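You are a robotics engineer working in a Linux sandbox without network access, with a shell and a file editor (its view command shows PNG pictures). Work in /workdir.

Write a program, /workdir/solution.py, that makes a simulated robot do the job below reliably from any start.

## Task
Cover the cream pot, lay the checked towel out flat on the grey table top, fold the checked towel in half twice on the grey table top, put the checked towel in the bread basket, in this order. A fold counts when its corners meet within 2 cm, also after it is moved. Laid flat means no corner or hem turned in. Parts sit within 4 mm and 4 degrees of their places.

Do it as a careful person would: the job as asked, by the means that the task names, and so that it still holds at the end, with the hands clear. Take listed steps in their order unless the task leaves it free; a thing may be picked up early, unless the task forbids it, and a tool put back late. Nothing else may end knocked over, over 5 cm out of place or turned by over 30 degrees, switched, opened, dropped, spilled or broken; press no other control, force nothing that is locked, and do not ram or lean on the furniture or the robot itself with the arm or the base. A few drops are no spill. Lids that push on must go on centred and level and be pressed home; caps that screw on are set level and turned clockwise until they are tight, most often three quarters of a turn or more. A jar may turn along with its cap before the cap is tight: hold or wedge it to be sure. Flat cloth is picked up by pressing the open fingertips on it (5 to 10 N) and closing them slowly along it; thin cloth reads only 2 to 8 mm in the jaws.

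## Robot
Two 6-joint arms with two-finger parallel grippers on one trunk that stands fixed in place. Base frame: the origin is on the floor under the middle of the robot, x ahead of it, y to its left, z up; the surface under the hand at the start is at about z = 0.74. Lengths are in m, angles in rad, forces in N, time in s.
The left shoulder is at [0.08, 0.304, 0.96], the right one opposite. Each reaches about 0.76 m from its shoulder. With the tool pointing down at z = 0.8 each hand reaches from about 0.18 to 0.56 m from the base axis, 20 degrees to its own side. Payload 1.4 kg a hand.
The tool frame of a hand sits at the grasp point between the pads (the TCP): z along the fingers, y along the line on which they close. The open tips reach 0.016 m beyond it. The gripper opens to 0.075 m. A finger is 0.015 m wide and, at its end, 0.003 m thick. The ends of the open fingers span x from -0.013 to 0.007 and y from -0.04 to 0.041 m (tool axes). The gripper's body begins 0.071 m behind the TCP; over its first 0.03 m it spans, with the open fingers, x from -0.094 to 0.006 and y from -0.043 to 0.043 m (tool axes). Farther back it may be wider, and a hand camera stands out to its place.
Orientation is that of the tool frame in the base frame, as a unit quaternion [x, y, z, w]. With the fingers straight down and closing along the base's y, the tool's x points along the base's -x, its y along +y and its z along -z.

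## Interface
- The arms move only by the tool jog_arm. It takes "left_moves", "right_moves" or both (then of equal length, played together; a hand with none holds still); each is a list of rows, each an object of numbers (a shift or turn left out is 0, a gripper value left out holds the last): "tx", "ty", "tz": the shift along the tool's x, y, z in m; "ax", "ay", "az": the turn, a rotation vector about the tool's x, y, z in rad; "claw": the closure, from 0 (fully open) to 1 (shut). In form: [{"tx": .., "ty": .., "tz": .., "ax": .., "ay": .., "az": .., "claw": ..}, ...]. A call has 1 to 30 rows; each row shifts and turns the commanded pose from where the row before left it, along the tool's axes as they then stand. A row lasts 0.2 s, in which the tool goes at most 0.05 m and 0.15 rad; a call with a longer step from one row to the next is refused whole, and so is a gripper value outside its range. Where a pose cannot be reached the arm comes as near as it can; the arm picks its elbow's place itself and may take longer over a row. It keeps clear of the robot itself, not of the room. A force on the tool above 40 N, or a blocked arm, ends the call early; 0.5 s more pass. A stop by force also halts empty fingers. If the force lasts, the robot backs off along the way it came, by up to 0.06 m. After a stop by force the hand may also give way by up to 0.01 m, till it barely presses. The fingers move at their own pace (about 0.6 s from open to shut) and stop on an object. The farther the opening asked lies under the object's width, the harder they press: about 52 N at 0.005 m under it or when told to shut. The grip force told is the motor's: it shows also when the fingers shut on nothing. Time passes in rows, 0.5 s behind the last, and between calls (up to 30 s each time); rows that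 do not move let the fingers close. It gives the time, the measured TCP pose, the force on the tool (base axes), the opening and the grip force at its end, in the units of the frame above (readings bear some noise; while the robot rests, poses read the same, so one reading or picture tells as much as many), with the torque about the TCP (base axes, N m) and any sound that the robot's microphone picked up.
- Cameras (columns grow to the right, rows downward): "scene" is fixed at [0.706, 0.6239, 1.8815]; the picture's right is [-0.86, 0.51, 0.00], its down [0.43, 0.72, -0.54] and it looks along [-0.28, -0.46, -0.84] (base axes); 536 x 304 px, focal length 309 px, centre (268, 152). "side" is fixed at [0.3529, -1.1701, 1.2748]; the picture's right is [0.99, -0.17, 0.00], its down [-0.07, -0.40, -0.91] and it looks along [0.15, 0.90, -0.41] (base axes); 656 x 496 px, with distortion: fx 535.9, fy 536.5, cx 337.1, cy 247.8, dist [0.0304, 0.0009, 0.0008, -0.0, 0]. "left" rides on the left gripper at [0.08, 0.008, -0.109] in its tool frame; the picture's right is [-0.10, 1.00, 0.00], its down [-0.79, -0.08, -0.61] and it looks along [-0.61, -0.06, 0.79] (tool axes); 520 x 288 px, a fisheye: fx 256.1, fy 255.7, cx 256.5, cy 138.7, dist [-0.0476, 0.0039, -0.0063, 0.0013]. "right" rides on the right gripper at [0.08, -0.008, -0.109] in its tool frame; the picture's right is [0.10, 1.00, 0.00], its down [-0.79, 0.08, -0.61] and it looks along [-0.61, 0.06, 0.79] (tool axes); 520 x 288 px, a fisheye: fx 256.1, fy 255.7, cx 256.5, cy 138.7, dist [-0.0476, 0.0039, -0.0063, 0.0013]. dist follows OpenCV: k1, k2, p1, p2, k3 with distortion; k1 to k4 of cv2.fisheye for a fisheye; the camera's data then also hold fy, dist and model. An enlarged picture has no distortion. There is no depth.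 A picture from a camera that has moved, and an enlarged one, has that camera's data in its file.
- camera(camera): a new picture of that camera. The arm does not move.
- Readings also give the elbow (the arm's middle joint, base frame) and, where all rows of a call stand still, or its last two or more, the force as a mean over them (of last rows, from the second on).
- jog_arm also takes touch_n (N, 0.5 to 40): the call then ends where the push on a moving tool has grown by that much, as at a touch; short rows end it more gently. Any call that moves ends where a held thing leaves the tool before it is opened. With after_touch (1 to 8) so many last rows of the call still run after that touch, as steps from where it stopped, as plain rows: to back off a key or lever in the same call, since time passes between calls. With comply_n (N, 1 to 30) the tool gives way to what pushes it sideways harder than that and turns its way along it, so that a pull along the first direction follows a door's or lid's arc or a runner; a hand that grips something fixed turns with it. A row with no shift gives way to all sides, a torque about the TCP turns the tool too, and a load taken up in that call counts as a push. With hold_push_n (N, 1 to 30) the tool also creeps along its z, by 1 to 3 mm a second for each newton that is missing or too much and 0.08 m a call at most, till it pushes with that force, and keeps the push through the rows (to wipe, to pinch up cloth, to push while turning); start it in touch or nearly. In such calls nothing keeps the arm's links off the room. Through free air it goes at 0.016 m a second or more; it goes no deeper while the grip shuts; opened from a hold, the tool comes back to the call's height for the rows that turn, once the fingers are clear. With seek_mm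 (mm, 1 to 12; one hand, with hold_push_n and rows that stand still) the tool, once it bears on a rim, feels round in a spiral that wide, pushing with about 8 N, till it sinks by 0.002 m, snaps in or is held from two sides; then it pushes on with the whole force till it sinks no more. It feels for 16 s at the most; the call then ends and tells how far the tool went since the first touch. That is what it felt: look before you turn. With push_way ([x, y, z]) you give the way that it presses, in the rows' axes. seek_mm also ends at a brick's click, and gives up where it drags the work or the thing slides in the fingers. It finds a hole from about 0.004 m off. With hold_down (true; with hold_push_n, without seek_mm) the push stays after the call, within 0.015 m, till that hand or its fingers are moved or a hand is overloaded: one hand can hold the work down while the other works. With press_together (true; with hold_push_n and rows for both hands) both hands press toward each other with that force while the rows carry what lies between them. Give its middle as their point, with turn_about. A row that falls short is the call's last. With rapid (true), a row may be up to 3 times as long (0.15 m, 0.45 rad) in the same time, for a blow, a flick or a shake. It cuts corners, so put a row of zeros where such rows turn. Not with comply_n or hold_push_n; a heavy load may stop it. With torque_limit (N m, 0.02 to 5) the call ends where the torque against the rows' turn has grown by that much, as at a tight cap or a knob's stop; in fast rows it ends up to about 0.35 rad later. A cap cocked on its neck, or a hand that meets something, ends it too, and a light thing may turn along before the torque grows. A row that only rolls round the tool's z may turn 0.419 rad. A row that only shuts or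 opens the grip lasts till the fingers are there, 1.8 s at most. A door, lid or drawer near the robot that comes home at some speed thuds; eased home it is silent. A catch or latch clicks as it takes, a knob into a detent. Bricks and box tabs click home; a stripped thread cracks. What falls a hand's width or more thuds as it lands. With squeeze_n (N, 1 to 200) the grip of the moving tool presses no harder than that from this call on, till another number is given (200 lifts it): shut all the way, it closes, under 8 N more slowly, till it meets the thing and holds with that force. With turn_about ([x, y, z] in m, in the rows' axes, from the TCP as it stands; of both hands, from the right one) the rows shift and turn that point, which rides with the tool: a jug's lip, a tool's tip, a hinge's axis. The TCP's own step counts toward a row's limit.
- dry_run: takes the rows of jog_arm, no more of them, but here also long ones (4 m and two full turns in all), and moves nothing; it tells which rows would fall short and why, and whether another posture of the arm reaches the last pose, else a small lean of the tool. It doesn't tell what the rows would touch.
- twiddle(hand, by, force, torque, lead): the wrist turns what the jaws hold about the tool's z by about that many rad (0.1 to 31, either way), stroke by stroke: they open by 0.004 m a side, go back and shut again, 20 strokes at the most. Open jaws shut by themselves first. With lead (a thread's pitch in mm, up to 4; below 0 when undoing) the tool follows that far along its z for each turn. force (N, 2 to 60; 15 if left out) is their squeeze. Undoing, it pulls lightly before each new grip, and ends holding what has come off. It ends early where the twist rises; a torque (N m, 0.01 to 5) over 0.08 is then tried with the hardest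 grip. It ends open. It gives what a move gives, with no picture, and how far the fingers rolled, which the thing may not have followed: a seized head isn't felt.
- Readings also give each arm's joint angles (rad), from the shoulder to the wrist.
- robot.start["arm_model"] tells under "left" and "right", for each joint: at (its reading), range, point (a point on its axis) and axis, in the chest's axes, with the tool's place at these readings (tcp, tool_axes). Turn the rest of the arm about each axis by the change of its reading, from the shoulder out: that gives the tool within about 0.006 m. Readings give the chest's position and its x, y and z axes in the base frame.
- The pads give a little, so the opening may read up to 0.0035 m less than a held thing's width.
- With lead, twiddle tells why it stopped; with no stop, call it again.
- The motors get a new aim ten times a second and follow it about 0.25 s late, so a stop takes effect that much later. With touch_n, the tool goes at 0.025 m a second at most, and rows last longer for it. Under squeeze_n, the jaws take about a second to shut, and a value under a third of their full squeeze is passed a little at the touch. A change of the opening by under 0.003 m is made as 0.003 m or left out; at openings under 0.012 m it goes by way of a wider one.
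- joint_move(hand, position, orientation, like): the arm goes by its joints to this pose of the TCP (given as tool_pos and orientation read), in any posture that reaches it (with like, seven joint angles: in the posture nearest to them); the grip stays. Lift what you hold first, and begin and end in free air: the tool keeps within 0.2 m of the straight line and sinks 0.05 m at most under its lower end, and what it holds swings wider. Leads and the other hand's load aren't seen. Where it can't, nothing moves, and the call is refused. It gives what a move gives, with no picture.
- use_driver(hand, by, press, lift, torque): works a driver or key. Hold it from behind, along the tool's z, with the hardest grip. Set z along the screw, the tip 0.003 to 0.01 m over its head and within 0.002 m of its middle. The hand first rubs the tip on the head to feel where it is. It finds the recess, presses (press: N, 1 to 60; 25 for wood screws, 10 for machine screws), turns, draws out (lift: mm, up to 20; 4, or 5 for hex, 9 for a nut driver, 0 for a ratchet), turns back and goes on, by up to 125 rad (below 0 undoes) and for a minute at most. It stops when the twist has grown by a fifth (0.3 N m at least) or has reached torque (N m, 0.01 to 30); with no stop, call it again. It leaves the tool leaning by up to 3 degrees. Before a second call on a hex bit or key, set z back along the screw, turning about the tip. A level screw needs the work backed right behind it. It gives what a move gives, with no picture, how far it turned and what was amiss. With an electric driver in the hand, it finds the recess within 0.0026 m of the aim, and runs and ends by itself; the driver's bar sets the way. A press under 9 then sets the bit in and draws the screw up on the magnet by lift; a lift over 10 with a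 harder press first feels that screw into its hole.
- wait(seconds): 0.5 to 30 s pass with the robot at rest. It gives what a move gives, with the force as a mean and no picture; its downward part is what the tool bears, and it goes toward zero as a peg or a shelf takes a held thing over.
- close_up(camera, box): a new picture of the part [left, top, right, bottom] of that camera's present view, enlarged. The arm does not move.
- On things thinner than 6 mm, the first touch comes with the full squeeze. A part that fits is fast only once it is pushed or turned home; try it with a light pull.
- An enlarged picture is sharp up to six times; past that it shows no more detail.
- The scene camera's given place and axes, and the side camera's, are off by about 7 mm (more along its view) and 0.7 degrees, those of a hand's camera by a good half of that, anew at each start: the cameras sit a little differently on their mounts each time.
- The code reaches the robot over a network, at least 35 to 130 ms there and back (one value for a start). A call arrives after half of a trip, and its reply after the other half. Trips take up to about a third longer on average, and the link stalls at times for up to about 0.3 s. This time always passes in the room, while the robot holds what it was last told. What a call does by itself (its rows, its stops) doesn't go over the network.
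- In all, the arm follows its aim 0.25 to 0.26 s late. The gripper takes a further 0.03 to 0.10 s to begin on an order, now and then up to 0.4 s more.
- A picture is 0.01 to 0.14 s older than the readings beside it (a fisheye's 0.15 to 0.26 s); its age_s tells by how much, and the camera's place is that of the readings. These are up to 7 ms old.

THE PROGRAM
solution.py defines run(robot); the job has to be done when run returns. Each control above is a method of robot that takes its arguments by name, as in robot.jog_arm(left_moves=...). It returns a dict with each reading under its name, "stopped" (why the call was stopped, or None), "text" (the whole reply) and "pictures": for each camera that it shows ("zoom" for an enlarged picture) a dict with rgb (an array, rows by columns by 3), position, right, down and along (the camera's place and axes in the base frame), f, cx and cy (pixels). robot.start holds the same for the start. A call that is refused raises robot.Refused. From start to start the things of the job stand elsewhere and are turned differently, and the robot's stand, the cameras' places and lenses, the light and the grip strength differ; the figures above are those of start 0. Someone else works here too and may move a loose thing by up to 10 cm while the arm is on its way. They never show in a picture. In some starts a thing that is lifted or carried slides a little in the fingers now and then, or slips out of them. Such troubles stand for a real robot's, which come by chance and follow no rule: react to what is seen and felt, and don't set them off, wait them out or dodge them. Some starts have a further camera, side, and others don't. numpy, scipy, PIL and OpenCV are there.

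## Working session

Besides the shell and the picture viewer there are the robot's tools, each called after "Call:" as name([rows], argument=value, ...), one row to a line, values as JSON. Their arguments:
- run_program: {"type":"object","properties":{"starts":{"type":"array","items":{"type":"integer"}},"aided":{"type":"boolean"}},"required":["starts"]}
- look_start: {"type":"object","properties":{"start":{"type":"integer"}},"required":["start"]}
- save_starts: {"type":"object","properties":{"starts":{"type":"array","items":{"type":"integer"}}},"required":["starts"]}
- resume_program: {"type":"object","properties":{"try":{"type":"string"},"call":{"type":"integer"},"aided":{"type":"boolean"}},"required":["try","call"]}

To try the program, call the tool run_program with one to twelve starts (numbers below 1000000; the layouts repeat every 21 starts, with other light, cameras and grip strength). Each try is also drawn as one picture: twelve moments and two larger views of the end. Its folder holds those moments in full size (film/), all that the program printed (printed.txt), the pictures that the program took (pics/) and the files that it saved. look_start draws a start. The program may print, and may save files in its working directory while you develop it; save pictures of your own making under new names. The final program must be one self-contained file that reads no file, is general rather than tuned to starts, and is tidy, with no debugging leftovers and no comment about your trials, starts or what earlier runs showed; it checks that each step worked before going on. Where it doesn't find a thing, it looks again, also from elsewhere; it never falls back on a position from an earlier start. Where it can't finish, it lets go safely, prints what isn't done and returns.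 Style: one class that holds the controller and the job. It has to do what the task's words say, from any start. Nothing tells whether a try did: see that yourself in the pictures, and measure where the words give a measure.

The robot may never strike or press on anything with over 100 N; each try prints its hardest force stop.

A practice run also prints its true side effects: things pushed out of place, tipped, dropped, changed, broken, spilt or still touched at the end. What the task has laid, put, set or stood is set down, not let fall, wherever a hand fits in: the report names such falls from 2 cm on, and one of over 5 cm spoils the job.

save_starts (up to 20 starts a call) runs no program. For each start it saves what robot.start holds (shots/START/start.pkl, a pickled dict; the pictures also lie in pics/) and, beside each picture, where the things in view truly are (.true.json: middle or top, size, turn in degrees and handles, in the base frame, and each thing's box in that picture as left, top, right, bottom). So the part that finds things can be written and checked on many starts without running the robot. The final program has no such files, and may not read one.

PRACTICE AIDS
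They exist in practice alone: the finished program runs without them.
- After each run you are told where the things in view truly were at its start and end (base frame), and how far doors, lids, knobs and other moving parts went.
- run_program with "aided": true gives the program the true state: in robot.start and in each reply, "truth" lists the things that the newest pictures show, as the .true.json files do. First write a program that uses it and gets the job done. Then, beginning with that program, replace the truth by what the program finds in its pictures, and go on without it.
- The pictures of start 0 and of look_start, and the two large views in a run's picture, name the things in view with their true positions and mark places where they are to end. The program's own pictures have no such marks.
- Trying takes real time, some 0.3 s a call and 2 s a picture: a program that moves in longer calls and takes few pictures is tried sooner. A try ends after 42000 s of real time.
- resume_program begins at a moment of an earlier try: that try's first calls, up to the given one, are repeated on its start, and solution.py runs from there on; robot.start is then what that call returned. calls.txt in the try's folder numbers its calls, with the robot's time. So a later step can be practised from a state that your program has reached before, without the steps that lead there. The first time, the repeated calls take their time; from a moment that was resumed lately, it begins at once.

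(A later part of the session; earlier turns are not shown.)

```bash
cd /workdir && cat src/50_fold.py && cat src/10_motion.py
```

```text
    # ------------------------------------------------------------------ folding the towel and putting it away

    def frame_of(self, towel):
        """The middle of the rectangle round the towel, and the steps from there to its far and its left side."""
        box = self.rectangle_of(towel)[0]
        ahead, aside = sorted((box[1:3] - box[:2]) / 2, key=lambda step: -abs(unit(step) @ way(self.table_turn)))
        return box.mean(0), ahead * np.sign(ahead @ way(self.table_turn)), aside * np.sign(aside @ across(way(self.table_turn)))

    @staticmethod
    def reach_of(towel, point, direction):
        """How far the stripes that run in a direction go on from a point."""
        steps, aside = np.arange(0, 0.3, CELL / 2), np.linspace(-0.5, 0.5, 20, endpoint=False) * CHECK
        band = point + steps[:, None, None] * direction + aside[:, None] * across(direction)
        swing = abs(on_map(towel.blue, band) @ np.exp(2j * np.pi * aside / CHECK)) * on_map(towel.mask, band).any(1)
        return steps[swing > 0.45 * np.median(swing[swing > 0])].max()

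    @staticmethod
    def phase_of(blue, mask, point, direction):
        """The swing of a map's blueness with the checks along a direction, near a point, as a complex number."""
        offsets = GRID[mask] - point[:2]
        weights = np.exp(-(norm(offsets) / 0.035)**2) + 1e-12
        swing = blue[mask] - np.average(blue[mask], weights=weights)
        return np.average(swing * np.exp(-2j * np.pi * (offsets @ direction) / CHECK), weights=weights)

    def midway(self, towel, point, direction, length):
        """The middle of the cloth, so long in a direction, on a line through a point, judged by the hems that show."""
        middles = []
        for step in (direction, -direction):
            end = point + self.reach_of(towel, point, step) * step
            beyond = end + np.outer([0.008], step) + np.outer([-0.02, 0, 0.02], across(step))
            if on_map(towel.seen, beyond).all() and (abs(self.on_table(beyond)) < TABLE_HALF).all():
                middles.append(end - (length / 2 + 0.004) * step)
        return np.mean(middles or [point], 0)

    def crease_of(self, towel, along, direction, length, insets):
        """The cloth's middle line, which runs between two rows of checks, with a point so far in from each of its ends."""
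        def on_line(point):
            return point + self.miss(crease, towel.blue, towel.mask, point) * direction

        middle = self.frame_of(towel)[0]
        line = [self.midway(towel, middle + share * along, direction, length) for share in np.linspace(-0.7, 0.7, 7)]
        border = np.exp(1.33j * np.sign(sum(self.phase_of(towel.blue, towel.mask, point, direction).imag for point in line)))
        crease = SimpleNamespace(direction=direction, border=border, mask=towel.mask, ends=[])
        self.note("aim", [round(1000 * float(self.miss(crease, towel.blue, towel.mask, point))) for point in line])
        for points, outward, inset in zip((line[4:], line[:3]), (unit(along), -unit(along)), insets):
            point = on_line(np.median(points, 0))
            crease.ends.append(on_line(point + (self.reach_of(towel, point, outward) - inset) * outward))
        return crease

    def miss(self, crease, blue, mask, point):
        """How far a crease lies from a point, by the checks on a map."""
        return -np.angle(self.phase_of(blue, mask, point, crease.direction) / crease.border) * CHECK / (2 * np.pi)

    def pinch_crease(self, crease, places):
        """Press the fingertips down on both sides of a crease, look that they are evenly placed, and pinch it up."""
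        def press_miss(hand):
            view = self.look(hand)
            blue, seen = self.mapped(view, self.blueness(view), self.fingertips(hand)[2])
            return self.miss(crease, blue, seen & crease.mask, self.fingertips(hand))

        unsure = places
        self.hover(places, CREASE_BITE)
        for tries_left in range(3, -1, -1):
            self.press(unsure, 0.0012, 3)
            misses = {hand: press_miss(hand) for hand in unsure}
            self.note("misses", {hand: round(1000 * off, 1) for hand, off in misses.items()})
            unsure = {hand: shifted(places[hand], 0.6 * off * crease.direction) for hand, off in misses.items() if abs(off) > 0.0035}
            if not unsure or not tries_left:
                break
            places.update(unsure)
            self.nudge({hand: 0.045 * UP for hand in unsure}, 0.025)
            self.move({hand: [shifted(place, rise=0.02)] for hand, place in unsure.items()})
        self.level(places)
        self.floor.update({hand: self.fingertips(hand)[2] - TABLE_Z for hand in places})
        if not self.gather(places, CREASE_BITE, 0.03):
            raise RuntimeError("the jaws do not catch the crease")
        self.note("ridge", *places)

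    def fold_lengthwise(self, towel):
        """Pinch up the middle of both short hems and trail the two halves out, one on the other. Returns the strip."""
        ahead, aside = self.frame_of(towel)[1:]
        crease = self.crease_of(towel, aside, unit(ahead), TOWEL_SHORT, (0.016, 0.016))
        self.pinch_crease(crease, {hand: self.grasp_place(hand, point - 0.003 * unit(ahead), aside, 0.15) for hand, point in zip(HANDS, crease.ends)})
        return self.checked(self.overlook(self.trail_halves()), TOWEL_LONG)

    def trail_halves(self):
        """Lift the towel by its crease and swing it toward the robot, so briskly that both hems trail as they land. Returns how far to the left it lies."""
        apart = norm(self.fingertips("left") - self.fingertips("right")) + 0.008
        start = min(-0.02, self.abreast(0.56))
        travel = min(0.23, start - self.abreast(0.29))
        centre = np.clip(self.on_table(np.array([0.4, 0.05]))[1], self.basket_edge + 0.29, 0.33)
        steps = ((0, 0.172), (0.06, 0.14), (0.12, 0.095), (0.05 + travel / 2, 0.06), (travel - 0.02, 0.036), (travel, 0.022))
        courses = {hand: [slanted(self.spot(start - distance, centre + apart / 2 * SIDE[hand]), height,
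                                  self.table_turn + np.pi / 2 * np.sign(self.place[hand][3] - self.table_turn),
                                  np.interp(distance, [0, 0.9 * travel], [0.1, 0.6]) * way(self.table_turn))
                          for distance, height in steps] for hand in HANDS}
        self.lift(HANDS, 0.142, pace=0.03)
        self.note("shot2", "lifted")
        self.move({hand: course[:1] for hand, course in courses.items()}, pace=0.03, rest=5)
        self.check_hold(HANDS)
        self.note("shot2", "hangs")
        self.move({hand: course[1:] for hand, course in courses.items()}, pace=0.148, rest=1, rapid=True)
        self.check_hold(HANDS)
        self.note("shot2", "down")
        self.let_go(HANDS, 0.035)
        return centre

    def take_ridge(self, towel):
        """Pinch up a ridge across the strip at its first crease, where both layers follow, and take the ridge's other end by its flanks."""
        ahead, aside = self.frame_of(towel)[1:]
        crease, ahead = self.crease_of(towel, ahead, unit(aside), TOWEL_LONG, (0.024, 0.012)), unit(ahead)
        far = self.grasp_place("left", crease.ends[0], ahead, 0.05)
        if far is None:
            raise RuntimeError("the towel lies out of reach")
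        near = place_at(crease.ends[1], 0, bearing(ahead), max(far[4], np.interp(crease.ends[1][0], [0.28, 0.32], [0, 0.15])))
        self.park("left")
        self.pinch_crease(crease, {"right": near})
        self.move({"right": [rolled(shifted(self.place["right"], 0.004 * ahead, self.floor["right"] - 0.002), 1.1)]}, pace=0.02)
        self.settle(["right"], 0.003, 1)
        self.note("shot2", "aside")
        self.move({"left": [shifted(far, 0.05 * crease.direction, 0.16), shifted(far, 0.012 * ahead, 0.075)]}, claw=0.49, rest=2)
        towel = self.towel_in([self.look("left", WIDE_BOX)])
        beside = [far[:2] + 2 * CHECK * side * crease.direction for side in (1, -1)]
        hems = [self.reach_of(towel, point - 0.03 * ahead, ahead) - 0.054 for point in beside]
        misses = [self.miss(crease, towel.blue, towel.mask, point) for point in beside]
        self.note("hem", np.array(hems) * 1000, np.array(misses) * 1000, far, self.floor)
        far = shifted(far, np.mean(hems) * ahead + np.mean(misses) * crease.direction, self.floor["left"])
        self.move({"left": [shifted(far, rise=0.045)]}, pace=0.025)
        self.settle(["left"], 0.0015, 3)
        self.nudge({"left": -0.034 * UP})
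        self.settle(["left"], 0.003, 1)
        self.note("ridge", "left")
        self.grip(["left"], 0)
        self.note("shot2", "gripped", self.opening("left"))
        self.check_hold(HANDS)

    def hang_by_ridge(self):
        """Lift the strip by its ridge, tilt it to the slant that it keeps in the left hand alone, and take the right hand away."""
        apart, far = norm(self.fingertips("left") - self.fingertips("right")) + 0.004, self.place["left"][:2].copy()
        ahead, heading = way(self.table_turn), self.table_turn
        self.move({"left": [place_at(far, 0.24, heading + 0.05, 0.19, -0.45)],
                   "right": [place_at(far - apart * ahead, 0.24, heading - 0.05, 0.12, 0.7)]}, pace=0.03, rest=1)
        far += [-0.025, 0.05]
        self.move({"left": [place_at(far, 0.29, heading - 0.05, 0.62, -0.44)],
                   "right": [place_at(far - 0.913 * apart * ahead, 0.29 - 0.408 * apart, heading + 0.1, 0.57, 0.67)]}, pace=0.01, rest=2)
        self.check_hold(HANDS)
        self.note("shot2", "tilted")
        self.let_go(["right"], 0.03)
        self.park("right")

    def fold_across(self, towel):
        """Hang the strip by its middle over the table's left edge and draw it back, which combs both halves out evenly. Returns the packet."""
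        self.take_ridge(towel)
        self.hang_by_ridge()
        travel = np.clip(TABLE_HALF[1] - self.on_table(np.array([0.4, 0.08]))[1], 0.3, 0.44)
        course = [place_at(self.spot(min(ahead, -0.145 + 0.3 * (travel - inward)), TABLE_HALF[1] - inward), height, self.table_turn + swing, lean, cant)
                  for inward, ahead, height, swing, lean, cant in
                  ((-0.06, -0.215, 0.27, 0, 0.6, 0), (-0.06, -0.215, 0.1, 0, 0.6, 0), (0.02, -0.205, 0.08, 0, 0.47, 0.18),
                   (0.08, -0.175, 0.06, 0, 0.35, 0.4), (0.13, -0.145, 0.04, 0, 0.22, 0.55), (0.21, -0.105, 0.03, 0, 0.2, 0.65),
                   (0.125 + 0.4 * travel, -0.105, 0.025, -0.1, 0.18, 0.8), (travel, -0.145, 0.022, -0.3, 0.15, 0.8))]
        self.move({"left": course[:1]}, pace=0.035, rest=3)
        self.note("shot2", "hangs")
        self.move({"left": course[1:]}, pace=0.022, rest=1)
        self.check_hold(["left"])
        self.note("shot2", "drawn")
        self.let_go(["left"], 0.025)
        return self.checked(self.overlook(TABLE_HALF[1] - travel + 0.11), TOWEL_LONG / 2)

    def checked(self, towel, long, leeway=0.03):
        """Pass a folded towel on if it is no bigger than it should be: a layer whose corner is off stands out."""
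        box = self.rectangle_of(towel)[0]
        excess = np.sort(norm(box[1:3] - box[:2])) - [TOWEL_SHORT / 2, long]
        self.note("folded", towel, excess)
        if (excess > [leeway, 0.03]).any() or excess.min() < -0.01:
            raise RuntimeError("the corners of the fold do not meet")
        return towel

    def scoop(self, towel):
        """Slide the right hand's lower finger under the last crease and shut the jaws on all four layers."""
        middle, ahead, aside = self.frame_of(towel)
        inward = unit(aside)
        crease = middle - inward * self.reach_of(towel, middle, -inward)
        start = place_at(crease - 0.003 * inward - 0.004 * unit(ahead), 0.018, bearing(ahead), 0, 1.1)
        self.move({"right": [self.raised("right"), shifted(start, rise=0.1), shifted(start, rise=0.02)]}, claw=0.47)
        self.settle(["right"], 0.0025, 2)
        self.nudge({"right": -0.026 * UP})
        with contextlib.suppress(RuntimeError):
            self.nudge({"right": np.r_[0.052 * inward, 0]}, 0.005, touch_n=22)
        self.grip(["right"], 0)
        self.note("scooped", self.opening("right"))
        self.check_hold(["right"])
        self.move({"right": [place_at(crease, 0.07, start[3], 0, 0.8)]}, pace=0.025)

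    def put_in_basket(self, towel):
        """Draw the packet by its crease in a bend over the basket's rim, so that its corners trail all the way."""
        self.park("left")
        self.confirm_basket()
        self.scoop(towel)
        along, shoulder, course = way(self.basket[2]), SHOULDER["right"][:2], []
        for ahead, aside, height, heading, cant in ((0.12, 0.26, 0.12, 0.3, 0.4), (0.165, 0.12, 0.14, 0.1, 0.3), (0.165, 0.01, 0.15, -0.4, 0.3),
                                                    (0.11, -0.042, 0.15, -1.1, 0.4), (0.02, -0.018, 0.11, -1.6, 0.5), (-0.067, -0.004, 0.03, -1.57, 0.4)):
            # Very far from the shoulder and very near the trunk the hand has to tilt, which would twist the packet.
            reach = self.basket[:2] + ahead * along + aside * across(along) - shoulder
            point = np.maximum(shoulder + unit(reach) * min(norm(reach), 0.595), [0.255, -1])
            course.append(place_at(point, height, self.basket[2] + heading, 0, cant))
        for part in (course[:2], course[2:4], course[4:]):
            self.move({"right": part}, pace=0.025)
            self.check_hold(["right"])
            self.note("shot2", "drawn")
        self.let_go(["right"], 0.03)

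    def check_basket(self):
        """Look that the packet lies within the basket, with its layers even and the checks of its top one straight."""
        towel = self.checked(self.towel_in([self.view_down("right", self.basket, 0.22)]), TOWEL_LONG / 2, 0.0205)
        straight = abs(towel.weave[ndimage.binary_erosion(towel.mask, iterations=8)].mean())
        self.note("in basket", self.off_basket(towel.points).max(), straight)
        if self.off_basket(towel.points).max() > 0.01 or straight < 0.75:
            raise RuntimeError("the towel does not lie neatly in the basket")

    def confirm_basket(self):
        """Look at the basket anew, since it may have been moved."""
        views = [self.look("scene")]
        for swing in (-0.6, 0.6, 0):
            self.regard("right", at_height(self.basket, TABLE_Z), 0.26, swing)
            views.append(self.look("right"))
        if not self.find_basket(views):
            raise RuntimeError("the basket is not to be seen")

    # ------------------------------------------------------------------ the whole job

    def come_to_rest(self):
        """Lower whatever a hand still holds, let it go and take both hands clear."""
        for hand in HANDS:
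            self.take_stock(hand)
            with contextlib.suppress(*SETBACKS):
                if self.holds(hand):
                    self.move({hand: [place_at(self.place[hand], 0.03, *self.place[hand][3:])]}, pace=0.02, touch_n=12)
            with contextlib.suppress(*SETBACKS):
                self.give_up_hold(hand)

    def work(self):
        """Take the steps in their order, and start over where one goes wrong."""
        self.survey()
        while True:
            self.done = 0
            self.cover_pot()
            self.done = 1
            self.note("COVERED")
            towel = self.flatten()
            self.done = 2
            self.note("FLAT")
            try:
                towel = self.fold_across(self.fold_lengthwise(towel))
                self.done = 3
                self.put_in_basket(towel)
                self.check_basket()
                self.done = 0
                if self.cover_pot():
                    raise RuntimeError("the lid had come off, so the steps are out of order")
                return
            except SETBACKS as setback:
                self.note("TROUBLE", setback)
                self.recover()
                if self.state["time_s"] > LAST_RESTART:
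                    raise

    def run(self):
        try:
            self.work()
            print("The job is done.")
        except (*SETBACKS, self.robot.Refused) as setback:
            self.come_to_rest()
            print(f"Not done: {', '.join(STEPS[self.done:])} ({setback}).")

    def reading(self, hand):
        return (np.array(self.state[hand + "_tool_pos"]),
                Rotation.from_quat(self.state[hand + "_orientation"]).as_matrix())

    def opening(self, hand):
        return self.state[hand + "_grip_width"]

    def corrected(self, hand, position, axes, sign=1):
        """The true pose for a reading of the tool or, with sign -1, the reading for a true pose."""
        shift = self.base_error[hand]
        joints = joint_angles(hand, position - shift * (sign < 0), axes)
        moved, axes = tool_pose(hand, joints + sign * self.joint_error[hand])
        return position + moved - tool_pose(hand, joints)[0] + sign * shift, axes

    def pose(self, hand):
        return self.corrected(hand, *self.reading(hand))

    def fingertips(self, hand):
        position, axes = self.pose(hand)
        return position + axes @ FINGERTIP

    def in_reach(self, hand, point, axes):
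        """Whether the fingertips can be at a point with the joints in range and the hand clear of things."""
        position = point - axes @ FINGERTIP - self.base_error[hand]
        joints = joint_angles(hand, position, axes) - self.joint_error[hand]
        bulges = position + BULGES @ axes.T
        underside = np.maximum(point, [-9, -9, TABLE_Z]) + (UNDERSIDE - FINGERTIP) @ axes.T
        return bool((joints > JOINT_LOW).all() and (joints < JOINT_HIGH).all()
                    and (bulges[:, 0] + np.maximum(bulges[:, 2] - TRUNK_TOP, 0) > TRUNK_FRONT).all()
                    and (underside[:, 2] > self.skyline(underside)).all())

    def skyline(self, points):
        """How high the covered pot and the basket's rim stand at some points, with a margin."""
        heights = np.zeros(len(points))
        if self.pot is not None and self.covered():
            heights = np.interp(norm(points[:, :2] - self.pot[:2]), [0.025, 0.05, 0.07], [0.845, 0.822, 0.7])
        if self.basket is not None:
            heights = np.maximum(heights, (abs(self.off_basket(points)) < 0.02) * (BASKET_TOP + 0.005))
        return heights

    def off_basket(self, points):
        return outside(self.basket, BASKET_HALF, points)

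    def orientation(self, hand, place, slack=2.0):
        """The tool's axes at a place, tilted by up to slack outward or toward the trunk as the reach needs."""
        axes = axes_at(place)
        outward = np.r_[way(bearing(place[:2] - SHOULDER[hand][:2]) - np.pi / 2), 0]
        for extra in np.arange(0, slack + 0.01, 0.025):
            for tilted in (turn(outward * extra) @ axes, turn([0, min(extra, 0.8), 0]) @ axes):
                if self.in_reach(hand, place[:3], tilted):
                    return tilted
        return None

    def tilt_needed(self, hand, place):
        axes = self.orientation(hand, place)
        return np.inf if axes is None else np.arccos(np.clip(-axes[2, 2], -1, 1))

    def command(self, hand, place):
        """The reading of the tool that puts the hand at a place or, too near the trunk, a little ahead of it."""
        for ahead in np.arange(6) * 0.01:
            axes = self.orientation(hand, shifted(place, (ahead, 0)))
            if axes is not None:
                return self.corrected(hand, place[:3] + [ahead, 0, 0] - axes @ FINGERTIP, axes, -1)
        raise RuntimeError(f"the {hand} hand cannot reach {place[:3].round(2)}")

    def move(self, routes, pace=0.048, claw=None, rest=0, **options):
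        """Take one or both hands, in step, along lists of places."""
        routes = {hand: np.vstack([self.place[hand], route]) for hand, route in routes.items()}
        legs = np.diff(list(routes.values()), axis=1)
        counts = np.maximum(norm(legs[..., :3]) / pace, norm(legs[..., 3:]) / max(0.135, 2.8 * pace)).max(0).astype(int) + 1
        marks = np.concatenate([leg + np.arange(1, count + 1) / count for leg, count in enumerate(counts)])
        paths = {}
        for hand, route in routes.items():
            places = np.array([np.interp(marks, range(len(route)), column) for column in route.T]).T
            paths[hand] = [self.command(hand, place) for place in places]
            paths[hand] += paths[hand][-1:] * rest
        for hand, route in routes.items():
            self.place[hand] = route[-1].copy()
        self.follow(paths, claw, **options)

    def follow(self, paths, claw=None, **options):
        """Send poses, in terms of the readings, as rows; claw is one closure or one for each pose."""
        count = len(next(iter(paths.values())))
        claws = [None] * count if claw is None else np.broadcast_to(claw, count)
        rows, stride = {hand: [] for hand in paths}, 3 if options.get("rapid") else 1
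        for index in range(count):
            steps = {hand: (path[index][0] - self.aimed[hand][0], turn_between(self.aimed[hand][1], path[index][1]))
                     for hand, path in paths.items()}
            parts = int(max(max(norm(shift) / 0.0498, norm(spin) / 0.148) for shift, spin in steps.values()) / stride) + 1
            for hand, (shift, spin) in steps.items():
                for part in range(parts):
                    step = np.r_[shift @ self.aimed[hand][1] @ turn(spin * part / parts), spin] / parts
                    row = dict(zip(("tx", "ty", "tz", "ax", "ay", "az"), step.round(6).tolist()))
                    rows[hand].append(row if claws[index] is None else {**row, "claw": float(claws[index])})
                self.aimed[hand] = paths[hand][index]
        for first in range(0, len(rows[hand]), 30):
            self.state = self.robot.jog_arm(**{hand + "_moves": rows[hand][first:first + 30] for hand in rows}, **options)
            if self.state["stopped"] or "out of reach" in self.state["text"]:
                for hand in paths:
                    self.take_stock(hand)
                raise RuntimeError(f"a move fell short ({self.state['stopped'] or 'out of reach'})")
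        for hand in paths:
            if self.place[hand][2] > TABLE_Z:
                self.track(hand)

    def take_stock(self, hand):
        """Start anew from where a hand has come to rest."""
        axes = self.pose(hand)[1]
        tilt = unit(np.cross(-UP, axes[:, 2])) * np.arccos(np.clip(-axes[2, 2], -1, 1))
        outward = bearing(self.fingertips(hand)[:2] - SHOULDER[hand][:2])
        heading = outward + wrap(bearing(-turn(-tilt) @ axes[:, 0]) - outward)
        self.aimed[hand] = self.reading(hand)
        self.place[hand] = np.r_[self.fingertips(hand), heading, -tilt[:2] @ across(way(heading)), tilt[:2] @ way(heading)]

    def track(self, hand):
        """Draw the believed command toward the reading: sag and pressing set the two apart unseen."""
        position, axes = self.reading(hand)
        shift, spin = self.aimed[hand][0] - position, turn_between(axes, self.aimed[hand][1])
        self.aimed[hand] = (position + np.clip(0.8 * shift, -0.005, 0.005), axes @ turn(np.clip(0.8 * spin, -0.02, 0.02)))

    def settle(self, hands, within=0.002, tries=3):
        """Make up for the joints' friction till the hands are at their places."""
        for _ in range(tries):
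            paths = {}
            for hand in hands:
                wanted, (position, axes) = self.command(hand, self.place[hand]), self.reading(hand)
                if norm(wanted[0] - position) > within:
                    paths[hand] = [(self.aimed[hand][0] + wanted[0] - position,
                                    wanted[1] @ axes.T @ self.aimed[hand][1])] * 2
            if not paths:
                return
            self.follow(paths)

    def nudge(self, steps, pace=0.012, **options):
        """Shift hands by a step each in short rows, keeping what settling has made up."""
        shares = np.linspace(0, 1, int(max(map(norm, steps.values())) / pace) + 2)[1:]
        paths = {}
        for hand, step in steps.items():
            position, axes = self.aimed[hand]
            self.place[hand][:3] += step
            paths[hand] = [(position + share * step, axes) for share in shares]
        self.follow(paths, **options)

    def lift(self, hands, height, **options):
        self.move({hand: [shifted(self.place[hand], rise=height)] for hand in hands}, **options)

    def grip(self, hands, width):
        """Set the jaws, also where the arm falls short of its pose."""
        with contextlib.suppress(RuntimeError):
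            self.follow({hand: [self.aimed[hand]] for hand in hands}, 1 - width / FULL_OPENING)

    def spot(self, ahead, aside):
        """A point on the table, measured from its middle away from the robot and to the left."""
        return self.table_middle + ahead * way(self.table_turn) + aside * across(way(self.table_turn))

    def on_table(self, points):
        """The reverse of spot."""
        return (points[..., :2] - self.table_middle) @ np.c_[way(self.table_turn), across(way(self.table_turn))]

    def abreast(self, x):
        """How far ahead of the table's middle a point lies that is x ahead of the robot."""
        return self.on_table(np.array([x, 0.0]))[0]

    def station(self, hand, ahead, aside, height, heading=None, lean=0.0):
        """A place over the table. The hand faces away from its shoulder or, as far as the wrist rolls, a given way."""
        point = self.spot(ahead, aside)
        outward = bearing(point - SHOULDER[hand][:2])
        roll = 0 if heading is None else np.clip(self.table_turn + heading - outward, -1.65, 1.65)
        return place_at(point, height, outward + roll, lean)

    def park(self, hand):
        """Take an empty hand up and out of the other's way."""
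        aside = place_at([0.3, 0.42 * SIDE[hand]], 0.28, 0.3 * SIDE[hand], 0.2)
        if norm(self.place[hand] - aside) > 0.001:
            self.move({hand: [self.raised(hand), aside]}, claw=0)

    def raised(self, hand):
        """The place over a hand at which it is clear of everything on the table."""
        return shifted(self.place[hand], rise=max(TABLE_Z + 0.13 - self.place[hand][2], 0))
```

```bash
cd /workdir && sed -n 108,212p src/40_towel.py
```

```text
    def let_go(self, hands, gap=0.045):
        """Open the jaws and draw the fingers back off the cloth."""
        self.settle(hands, 0.004, 1)
        self.note("setting", *hands)
        self.grip(hands, gap)
        backs = {hand: -0.045 * self.pose(hand)[1][:, 2] for hand in hands}
        self.move({hand: [shifted(self.place[hand], back[:2], back[2] + rise) for rise in (0, 0.06)] for hand, back in backs.items()}, pace=0.025)

    def give_up_hold(self, hand):
        """Open the jaws and take the hand away, first from the trunk if it is near."""
        self.grip([hand], FULL_OPENING)
        if self.place[hand][0] < 0.24:
            self.nudge({hand: np.array([0.03, 0, 0.01])})
        self.park(hand)

    def set_down(self, hand):
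        """Lower what a hand trails onto the free part of the table and leave it there."""
        aside = np.clip(self.on_table(self.place[hand])[1], self.basket_edge + 0.15, TABLE_HALF[1] - 0.08)
        self.move({hand: [self.station(hand, self.lane, aside, 0.03)]})
        self.let_go([hand], 0.06)
        self.park(hand)

    def recover(self):
        """After a setback: set down on the table what the hands hold, and take them clear."""
        holder = next((hand for hand in HANDS if self.holds(hand) and self.place[hand][2] > TABLE_Z + 0.08), None)
        for hand in HANDS:
            if hand != holder:
                self.give_up_hold(hand)
        if holder:
            self.trail_out(holder, CORNER_HANG)
            self.set_down(holder)

    # ------------------------------------------------------------------ laying the towel out flat

    def span_places(self, ahead, centre, height, apart, trailing=0.0):
        """Places of both hands with the towel between them; its corners point inward, or by an angle toward the robot."""
        places = {}
        for hand in HANDS:
            place = self.station(hand, ahead, centre + apart / 2 * SIDE[hand], height, SIDE[hand] * (np.pi * self.backward[hand] - np.pi / 2 - trailing))
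            # The wrists reach high up only with the fingers leaning forward.
            place[4:] = np.interp(height, [0.1, 0.39], [0, 0.55]) * way(self.table_turn - place[3])
            places[hand] = place
        return places

    def stretch(self, most=0.6):
        """Hang the towel between the hands and draw them apart till it is taut, or so far at most. Returns how far apart they are."""
        def distance():
            return norm(self.fingertips("left") - self.fingertips("right"))

        centre = min(self.centre, self.on_table(np.array([0.4, 0.1]))[1])
        apart = np.clip(distance() - 0.02, 0.3, most - 0.04)
        ends = self.span_places(-0.13, centre, 0.38, apart)
        middle = (self.place["left"][:2] + self.place["right"][:2] + ends["left"][:2] + ends["right"][:2]) / 4
        line = unit(unit(self.place["left"][:2] - self.place["right"][:2]) + across(way(self.table_turn)))
        self.move({hand: [place_at(middle + apart / 2 * SIDE[hand] * line, 0.24, (self.place[hand][3] + ends[hand][3]) / 2), ends[hand]]
                   for hand in HANDS}, pace=0.04)
        with contextlib.suppress(RuntimeError):
            self.move({hand: [place] for hand, place in self.span_places(-0.13, centre, 0.38, most).items()}, pace=0.012, touch_n=9)
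        self.check_hold(HANDS)
        self.note("stretched", round(distance(), 3))
        return distance()

    def lay(self, apart, course, yaws=(0, 0)):
        """Swing the towel, hanging between both hands, through (ahead, height) pairs, one to a row; yaws are for the hands low and high."""
        centre = min(self.centre, TABLE_HALF[1] - 0.035 - apart / 2)
        steps = [self.span_places(ahead, centre, height, apart - 0.01, np.interp(height, [0.04, 0.15], yaws)) for ahead, height in course]
        self.move({hand: [steps[0][hand]] for hand in HANDS}, pace=0.03, rest=5)
        self.check_hold(HANDS)
        self.note("hanging")
        self.move({hand: [step[hand] for step in steps[1:]] for hand in HANDS}, pace=0.148, rest=1, rapid=True)
        self.check_hold(HANDS)

    def lay_toward(self, apart):
        """Draw the hanging towel toward the robot, so that its lower hem stays behind and lies free."""
        self.lay(apart, [(self.board_edge - 0.013, 0.335), (-0.09, 0.29), (-0.19, 0.2), (-0.25, 0.11), (-0.25, 0.03)])

    def lay_away(self, apart, hang=HEM_HANG, yaws=(0.75, 0.6)):
        """Swing the hanging towel toward the robot and, while it trails, lay it out up to the board."""
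        end = self.board_edge - 0.036
        back = max(end - 0.232, self.abreast(0.225))
        swing = [(0.24, hang + 0.08), (0.14, hang + 0.08), (0, hang + 0.08), (0.02, hang + 0.055), (0.06, hang - 0.03), (0.11, 0.55 * hang), (0.165, 0.3 * hang)]
        self.lay(apart, [(back + ahead, height) for ahead, height in swing] + [(end - 0.04, 0.045), (end - 0.018, 0.036), (end, 0.03)], yaws)

    def trail_out(self, hand, hang):
        """Lift the towel, which hangs by so much from one hand, and trail it out along the table to that hand's side."""
        side, limit = SIDE[hand], TABLE_HALF[1] - 0.04
        tail = np.clip(self.on_table(np.array([0.4, -0.18 * side]))[1], self.basket_edge + 0.08, limit - 0.05)
        head = min(tail + 0.48 * side, limit)
        height = np.sqrt(max((hang - 0.04)**2 - (head - tail)**2, 0.08**2))
        self.move({hand: [np.r_[self.place[hand][:2], max(self.place[hand][2], TABLE_Z + 0.3), self.place[hand][3:]],
                          self.station(hand, self.lane, tail + 0.1 * side, hang + 0.03), self.station(hand, self.lane, tail, hang + 0.03),
                          self.station(hand, self.lane, tail + 0.08 * side, hang - 0.025), self.station(hand, self.lane, head, height)]})
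        return head

    def draw_out(self, hand, hang):
        """Trail the towel out with one hand and find its tail with the other."""
        other = OTHER[hand]
        head = self.trail_out(hand, hang)
        self.check_hold([hand])
        self.move({other: [self.station(other, self.lane - 0.08, head - 0.44 * SIDE[hand], 0.3, 0)]}, claw=0, rest=2)
        towel = self.towel_in([self.look(other, WIDE_BOX)])
        self.note("shot", "tail")
        return self.outermost(towel, towel.points, SIDE[other] * across(way(self.table_turn)))
```

```bash
cd /workdir && cat src/30_sight.py && cat tmp/ed.py && cat tmp/mock.py | head -80 && cat tmp/k4.py | head -60 && cat tmp/k12.py && cat tmp/ld.py && cat tmp/u.py && cat build.sh
```

```text
    # ------------------------------------------------------------------ seeing the towel

    def hidden(self, view, for_cloth=False):
        """The pixels of a hand's view that show its own gripper or, when looking for cloth, the pot."""
        height, width = view["rgb"].shape[:2]
        if view["camera"] not in HANDS:
            return np.zeros((height, width), np.uint8)
        position, axes = view["tool"]
        lines = sight_lines(view, np.stack(np.meshgrid(np.arange(width), np.arange(height)), -1)) @ view["axes"].T @ axes
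        lens = (view["position"] - position) @ axes
        hits = lens + lines * (FINGERTIP[2] - lens[2]) / np.maximum(lines[..., 2:], 0.01)
        back, aside = 0.01 - hits[..., 0], abs(hits[..., 1]) - view["opening"] / 2
        mask = ((back > 0) & (aside > -0.004 - 0.1 * back) & (aside < 0.009 + 1.25 * back) | (back > 0.09)).astype(np.uint8)
        if for_cloth and (self.pot[:3] - view["position"]) @ view["axes"][:, 2] > 0.06:
            mask |= silhouette(view, round_body(((0.046, -0.06), (0.046, 0.01), (0.02, 0.04)), self.pot))
        return mask

    def from_above(self, views):
        """A map of the table's log colours, less those of its bare top, and where they were seen."""
        points = at_height(GRID, TABLE_Z)
        inside = (abs(self.on_table(GRID)) < TABLE_HALF + 0.03).all(-1)
        colours, nearest = np.zeros(points.shape, np.float32), np.full(inside.shape, 0.8)
        for view in views:
            pixels = project(view, points).astype(np.float32)
            logs = np.log(cv2.GaussianBlur(view["rgb"].astype(np.float32), (0, 0), 1.2) + 6)
            logs = cv2.remap(logs, pixels, None, cv2.INTER_LINEAR, borderMode=cv2.BORDER_REPLICATE)
            seen = inside & (cv2.remap(1 - self.hidden(view, True), pixels, None, cv2.INTER_NEAREST) > 0)
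            seen &= logs.max(-1) > np.median(logs[seen]) - 0.9
            blue = logs[..., 2] - logs[..., 0]
            change = cv2.blur(abs(blue - cv2.blur(blue, (15, 15))), (9, 9))
            bare = seen & (change <= np.percentile(change[seen], 15))
            distance = norm(points - view["position"])
            better = seen & (distance < nearest)
            colours[better], nearest[better] = logs[better] - np.median(logs[bare], axis=0), distance[better]
        return colours, nearest < 0.8

    def towel_in(self, views):
        """The towel's outline on the map, with its area, its corners and the lie of its checks."""
        colours, seen = self.from_above(views)
        tint, blue = colours @ [0.75, -2, 1.25], colours @ [-1, 0, 1]
        stripes = cv2.morphologyEx(((tint > 0.05) & (blue > 0.02)).astype(np.uint8), cv2.MORPH_OPEN, disc(0.002))
        white = (blue < -0.04) & (blue > -0.3) & (colours[..., 0] > -0.1) & (cv2.dilate(stripes, disc(0.016)) > 0)
        top = (abs(self.on_table(GRID)) < TABLE_HALF - 0.003).all(-1)
        mask = (cv2.morphologyEx(stripes * top, cv2.MORPH_CLOSE, disc(0.014)) | white) * top
        mask = cv2.morphologyEx(cv2.morphologyEx(mask, cv2.MORPH_CLOSE, disc(0.004)), cv2.MORPH_OPEN, disc(0.002))
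        labels = ndimage.label(ndimage.binary_fill_holes(mask))[0]
        votes = np.bincount(labels[(blue > 0.3) & (labels > 0)], minlength=1)
        if votes.max() < 40:
            raise RuntimeError("the towel is not in view")
        mask = labels == votes.argmax()
        along, both, aside = (ndimage.gaussian_filter(np.clip(tint, -0.1, 0.3), 2.5, order) for order in ((2, 0), (1, 1), (0, 2)))
        bend = (along - aside + 2j * both) * mask
        weave = ndimage.gaussian_filter(bend**2, 6) / (ndimage.gaussian_filter(abs(bend)**2, 6) + 1e-7)
        towel = SimpleNamespace(mask=mask, seen=seen, colours=colours, blue=blue, weave=weave, points=GRID[mask],
                                area=mask.sum() * CELL**2 / (TOWEL_LONG * TOWEL_SHORT))
        towel.corners = self.corners_of(towel)
        return towel

    def corners_of(self, towel):
        """The points of an outline, each with its tip, the way into the cloth and how like a hemmed corner it is."""
        window = disc(0.03).astype(np.float32)
        share = cv2.filter2D((towel.mask | ~towel.seen).astype(np.float32), -1, window / window.sum())
        share = np.where(towel.mask & ~ndimage.binary_erosion(towel.mask), share, 1)
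        corners = []
        for index in np.argwhere((share < 0.39) & (share == ndimage.minimum_filter(share, 21))):
            tip = GRID[tuple(index)]
            inward = unit(towel.points[norm(towel.points - tip) < 0.04].mean(0) - tip)
            weave = on_map(towel.weave, tip + np.outer([0.025, 0.04, 0.055], inward)).mean()
            likeness = -(weave * np.exp(-4j * bearing(inward))).real - 10 * max(abs(share[tuple(index)] - 0.26) - 0.02, 0)
            free = self.off_basket(tip) > 0.025 and (abs(self.on_table(tip + 0.02 * inward)) < TABLE_HALF).all()
            if free and all(norm(corner.tip - tip) > 0.02 for corner in corners):
                corners.append(SimpleNamespace(tip=tip, inward=inward, likeness=likeness))
        return corners

    def overlook(self, aside=None):
        """Look across the working part of the table, each hand from its own side."""
        aside, views = self.centre if aside is None else aside, []
        limits = self.on_table(np.array([[0.4, -0.46], [0.4, 0.48]]))[:, 1]
        for lean in (-0.05, 0.33):
            self.move({hand: [self.raised(hand), self.station(hand, -0.19, np.clip(aside + 0.22 * SIDE[hand], *limits), 0.3, -1.4 * SIDE[hand], lean)]
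                       for hand in HANDS}, claw=0, rest=2)
            views += [self.look(hand, WIDE_BOX) for hand in HANDS]
        return self.towel_in(views)

    def view_down(self, hand, point, distance=0.2):
        """A hand's wide picture of the table round a point."""
        self.regard(hand, at_height(point, TABLE_Z), distance)
        return self.look(hand, WIDE_BOX)

    def find_towel(self):
        """Look for the towel on the working part of the table and, failing that, in the basket and farther out."""
        with contextlib.suppress(RuntimeError):
            return self.overlook()
        views = []
        for hand, point in (("right", self.basket), ("right", self.spot(0, 0)), ("left", self.spot(0.05, 0.35))):
            self.park(OTHER[hand])
            views.append(self.view_down(hand, point, 0.25))
        return self.towel_in(views)

    @staticmethod
    def outermost(towel, points, direction):
        """The one of some points of the towel that lies farthest in a direction, taken as a corner."""
        tip = points[(points @ direction).argmax()]
        return SimpleNamespace(tip=tip, inward=unit(towel.points[norm(towel.points - tip) < 0.04].mean(0) - tip), likeness=0)

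    def same_corner(self, towel, corner):
        """A corner as a new look at the towel shows it."""
        found = [seen for seen in towel.corners if norm(seen.tip - corner.tip) < 0.05]
        if found:
            return min(found, key=lambda seen: norm(seen.tip - corner.tip))
        near = towel.points[norm(towel.points - corner.tip) < 0.08]
        if len(near) < 200:
            raise RuntimeError("the corner is not where it was")
        return self.outermost(towel, near, -corner.inward)

    @staticmethod
    def rectangle_of(towel):
        """The corners of the rectangle round the towel, and how far the cloth stays off each."""
        box = cv2.boxPoints(cv2.minAreaRect(towel.points.astype(np.float32))).astype(float)
        return box, np.array([norm(towel.points - corner).min() for corner in box])

"""rep(old,new), meth(name,new): edit whichever src part holds it; failures are printed, not raised"""
import glob,re
F=sorted(glob.glob('/workdir/src/[0-9]*.py'))
def rep(a,b):
    hit=[(f,open(f).read()) for f in F if a in open(f).read()]
    if len(hit)!=1 or hit[0][1].count(a)!=1: return print('FAILED',[(f,s.count(a)) for f,s in hit],a[:90])
    open(hit[0][0],'w').write(hit[0][1].replace(a,b))
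def meth(name,new):
    for f in F:
        s=open(f).read(); m=re.search(r'(    @staticmethod\n)?    def '+name+r'\(.*?\n(?=    def |    @|    # ---|\Z)',s,re.S)
        if m: return open(f,'w').write(s[:m.start()]+(new.strip('\n')+'\n\n' if new.strip() else '')+s[m.end():]) and None
    print('FAILED',name)
"""run the changed methods against a kinematic stand-in and logged maps"""
import sys,traceback; sys.path.insert(0,'.')
from dev import *
from scipy.spatial.transform import Rotation as Ro
class Fake:
    Refused=KeyError
    def __init__(s,st): s.s={k:v for k,v in st.items() if k not in('pictures','truth')}; s.s.update(stopped=None,text=''); s.n=0
    def jog_arm(s,**k):
        s.s=dict(s.s)
        for h in S.HANDS:
            p,R=np.array(s.s[h+'_tool_pos']),Ro.from_quat(s.s[h+'_orientation']).as_matrix()
            for r in k.get(h+'_moves',[]):
                d=np.array([r['tx'],r['ty'],r['tz']]); a=np.array([r['ax'],r['ay'],r['az']]); m=3 if k.get('rapid') else 1
                assert S.norm(d)<=.05*m and S.norm(a)<=.15*m and 0<=r.get('claw',0)<=1
                p=p+R@d; R=R@S.turn(a); s.n+=1
                if 'claw' in r: s.s[h+'_grip_width']=max(.075*(1-r['claw']),.003)
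            s.s[h+'_tool_pos']=p.tolist(); s.s[h+'_orientation']=Ro.from_matrix(R).as_quat().tolist()
        s.s['time_s']+=2; return s.s
def job_at(run,i):
    J,V,L=any_job(run); st=[r for q,k,r in L[:i+1] if 'left_tool_pos' in r][-1]; F=Fake(st); F.start=J.robot.start; J.robot=F; J.state=F.s
    J.note=lambda *a:print('   ',*[x for x in a if not hasattr(x,'mask')]); J.look=lambda *a:None; J.backward={h:False for h in S.HANDS}; J.floor={}
    for h in S.HANDS:
        J.take_stock(h); p,a=J.pose(h); assert S.norm(S.turn_between(a,S.axes_at(J.place[h])))<1e-4
    return J,V,L
O=pickle.load(open('tmp/ap.pkl','rb'))
if 1:
    J,V,L=any_job('067_start161')
    for o in O:
        if o['before']>.53:
            J.table_turn=o['turn']; print(int(J.lies_under(o['t'],o['hand'],{o['hand']:o['free'],S.OTHER[o['hand']]:o['A']})),o['res'],end=' | ')
    print()
for o in [o for o in O if o['run']=='067_start161'][:3]:
    print(o['run'],o['i'],o['before'],o['res']); J,V,L=job_at(o['run'],o['i']-7); J.towel_in=lambda v:o['t']
    try: print('->',J.take_apex(o['hand'],o['before']),J.stretch())
    except Exception: traceback.print_exc()
for run,i in (('067_start147',235),('067_start147',247),('067_start147',283),('067_start147',438),('067_start165',301),('067_start165',325),('067_start165',403),('067_start161',225)):
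    J,V,L=job_at(run,i); t,C=towel_at(J,V,L,i); print(run,i,'edge',J.at_edge(t),'flat',J.is_flat(t),'hems',[(round(h.score,2),h.far) for h in J.long_hems(t)]); print('  stroke',J.stroke(t,0))
J,V,L=job_at('067_start166',295); t,C=towel_at(J,V,L,295); tb=towel_at(J,V,L,324)[0]; J.confirm_basket=lambda:None; J.put_in_basket(t); J.towel_in=lambda v:tb
try: J.check_basket()
except RuntimeError as e: print(e)
J.take_heap('right',tb)
"""kinematic walk-through of the stations with a fake robot"""
import sys,traceback; sys.path.insert(0,'.')
from dev import *
L=log('014_start2'); N=types.SimpleNamespace
def fake(s):
    J=job(L[0][2]); th=truth(s); T=th['grey table top']; B=th['basket']; J.table_middle=np.array(T['top'][:2]); J.table_turn=np.radians(T['yaw']+90)
    J.basket=np.r_[B['top'][:2],np.radians(B['yaw']+90)]; a=J.basket[2]-J.table_turn; J.basket_edge=J.on_table(J.basket)[1]+abs(np.sin(a))*0.15+np.cos(a)*0.1175; J.centre=np.clip(J.on_table(np.array([.4,0]))[1],0.29,0.345); J.board_edge=.003; J.board=np.r_[J.spot(.05,.355),J.table_turn]; J.lane=max(-.17,J.abreast(.35)); J.inset2=.04; J.pot=np.r_[J.spot(.05,.305),.803,0,0]; J.lid=J.pot.copy()
    J.jumps=[]; J.floor={}
    def follow(paths,claw=None,**k):
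        for h,p in paths.items():
            for a,b in zip([J.aimed[h]]+p[:-1],p):
                j=S.norm(S.turn_between(a[1],b[1])); 
                if j>0.45 and len(p)>2: J.jumps.append((traceback.extract_stack()[-3].name,h,round(j,2),b[0].round(2).tolist()))
            J.aimed[h]=p[-1]
        if k.get('rapid'): J.rap=[(np.diff([q[0] for q in p],axis=0)*1000).round().tolist() for p in paths.values()]
    J.follow=follow; J.settle=lambda *a,**k:None; J.holds=lambda h:True; J.note=lambda *a:None; J.look=lambda *a:None; J.fingertips=lambda h:J.place[h][:3].copy()
    return J
if __name__=='__main__':
  for s in map(int,sys.argv[1:]) if sys.argv[1:] else (0,1,2,4,6,12,13,14,15):
    J=fake(s); C=lambda x,y,a:N(tip=J.spot(x,y),inward=S.way(a),likeness=1)
    def rectangle(x0,x1,y0,y1):
        T_=J.on_table(S.GRID); m=(T_[...,0]>x0)&(T_[...,0]<x1)&(T_[...,1]>y0)&(T_[...,1]<y1)
        return N(mask=m,points=S.GRID[m],weave=m*1j,corners=[C(x1,y1,-2.36),C(x1,y0,2.36),C(x0,y1,-.78),C(x0,y0,.78)])
    c=J.centre; flat=rectangle(-.338,-.008,c-.235,c+.235); bad=[]
    def t(name,seen,f):
        J.towel_in=lambda v:seen() if callable(seen) else seen; J.place={h:S.place_at([0.3,.3*S.SIDE[h]],.28,0) for h in S.HANDS}; J.aimed={h:J.command(h,J.place[h]) for h in S.HANDS}
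        try: return f()
        except (RuntimeError,ValueError) as e:
            fr=[q.name for q in traceback.extract_tb(e.__traceback__)][2:]; bad.append(f'{name}/{"/".join(q for q in fr if q not in("move","<listcomp>","command"))}: {str(e)[4:].replace(" hand cannot reach","")}')
    heap=rectangle(-.24,-.06,.35,.53); t('look',flat,lambda:J.overlook()); t('look2',flat,lambda:J.overlook(c-.35))
    J.same_corner=lambda t,c:c
    for A in S.HANDS:
        def tail(l):
            y=J.on_table(J.place[A])[1]; return rectangle(-.19,-.15,*sorted((y,y-S.SIDE[A]*l)))
        t('heap'+A,lambda:tail(.3),lambda:(J.take_corner(S.OTHER[A],(J.draw_out(A,S.HEAP_HANG),J.set_down(A))[0])))
        J.backward={h:0 for h in S.HANDS}
        t('rope'+A,lambda:tail(.44),lambda:(J.take_corner(S.OTHER[A],J.draw_out(A,S.CORNER_HANG)),J.stretch()))
    t('heap',heap,lambda:J.take_heap('left',heap))
    near=rectangle(max(-.338,.19-J.table_middle[0]),-.008,c-.235,c+.235)
    for far in (0,1): t(f'spread{far}',near,lambda:(J.take_hem(N(corners=dict(zip(S.HANDS,near.corners[2-2*far:])))),J.stretch(),J.spread(.445,far,False)))
    for bw in (0,1):
      for ap in (.38,.445,.53):
        for away,fl in ((1,1),(1,0),(0,0)):
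          J.backward={h:bw for h in S.HANDS}; t(f'lay bw{bw} {ap} {away}{fl}',near,lambda:J.spread(ap,away,fl))
    cc=min(c,.56-.265)
    for sg in (1,-1):
        H=S.OTHER['left' if sg>0 else 'right']; A=S.OTHER[H]
        cs={A:C(-.04,cc+sg*.287,-sg*1.57-sg*.17),H:C(-.31,cc-sg*.097,sg*.17*-1+sg*.0)}
        if not all(J.can_take(h,cs[h]) for h in S.HANDS): bad.append(f'M hem {sg} {[J.can_take(h,cs[h]) for h in S.HANDS]}')
        else: t(f'M{sg}',near,lambda:(J.take_hem(N(corners=cs)),J.stretch()))
    print(s,J.table_middle,round(J.basket_edge,2),*bad,sep='\n    ',flush=True); print('    jumps',sorted(set(map(str,J.jumps)))[:8])
  print(J.rap)
import sys; sys.path.insert(0,'.'); sys.path.insert(0,'tmp')
from k4 import *
for s in range(21):
    if s==3: continue
    J=fake(s); C=[]; J.park=J.confirm_basket=J.scoop=J.check_hold=J.let_go=J.note=lambda *a:None; J.move=lambda r,**k:C.extend(r['right']); J.put_in_basket(None); out=[]
    for p in C:
        o=J.orientation('right',p); out.append('none' if o is None else '%4.2f'%(S.norm(S.turn_between(o,S.axes_at(p)))))
    print('%2d'%s,J.basket.round(2),' '.join(out))
import sys,re,glob,zlib; sys.path.insert(0,'.')
from dev import *
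START=pickle.load(open(glob.glob('/workdir/shots/*/start.pkl')[0],'rb'))
def entries(pat='*'):
    for f in sorted(glob.glob(f'/workdir/tmp/laid/{pat}.pkl')):
        E=pickle.load(open(f,'rb'))
        if not E: continue
        J=job(START); J.__dict__.update(pickle.load(open(f"/workdir/runs/{E[0]['run']}/job.pkl",'rb'))); J.note=lambda *a:None
        for k,e in enumerate(E): e['J']=J; e['next']=E[k+1] if k+1<len(E) else None; e['name']=e['run'][9:]+':'+str(e['i'])
        yield from E
def tw(e):
    t=pickle.loads(zlib.decompress(e['z'])); t.colours=t.colours.astype(np.float32)/64; t.blue=t.blue.astype(np.float32); t.weave=(t.weave[0]+1j*t.weave[1])/100; t.points=S.GRID[t.mask]; return t
KEYS='joint_error base_error mount table_middle table_turn pot lid basket basket_edge board board_edge centre lane'.split()
def experiment(R):
    J=TowelJob(R)
    def note(*a):
        if a[0]=='COVERED': pickle.dump({k:getattr(J,k) for k in KEYS},open('job.pkl','wb'))
        if a[0]=='folded': a=('FOLDED',round(a[1].area,3),(a[2]*1000).round(1))
        R.say(*a)
    J.note=note
    J.run()
#!/bin/bash
cd /workdir; cat src/[0-9]*.py src/devtail.py "$@" > solution.py; python3 -m py_compile solution.py; date
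```

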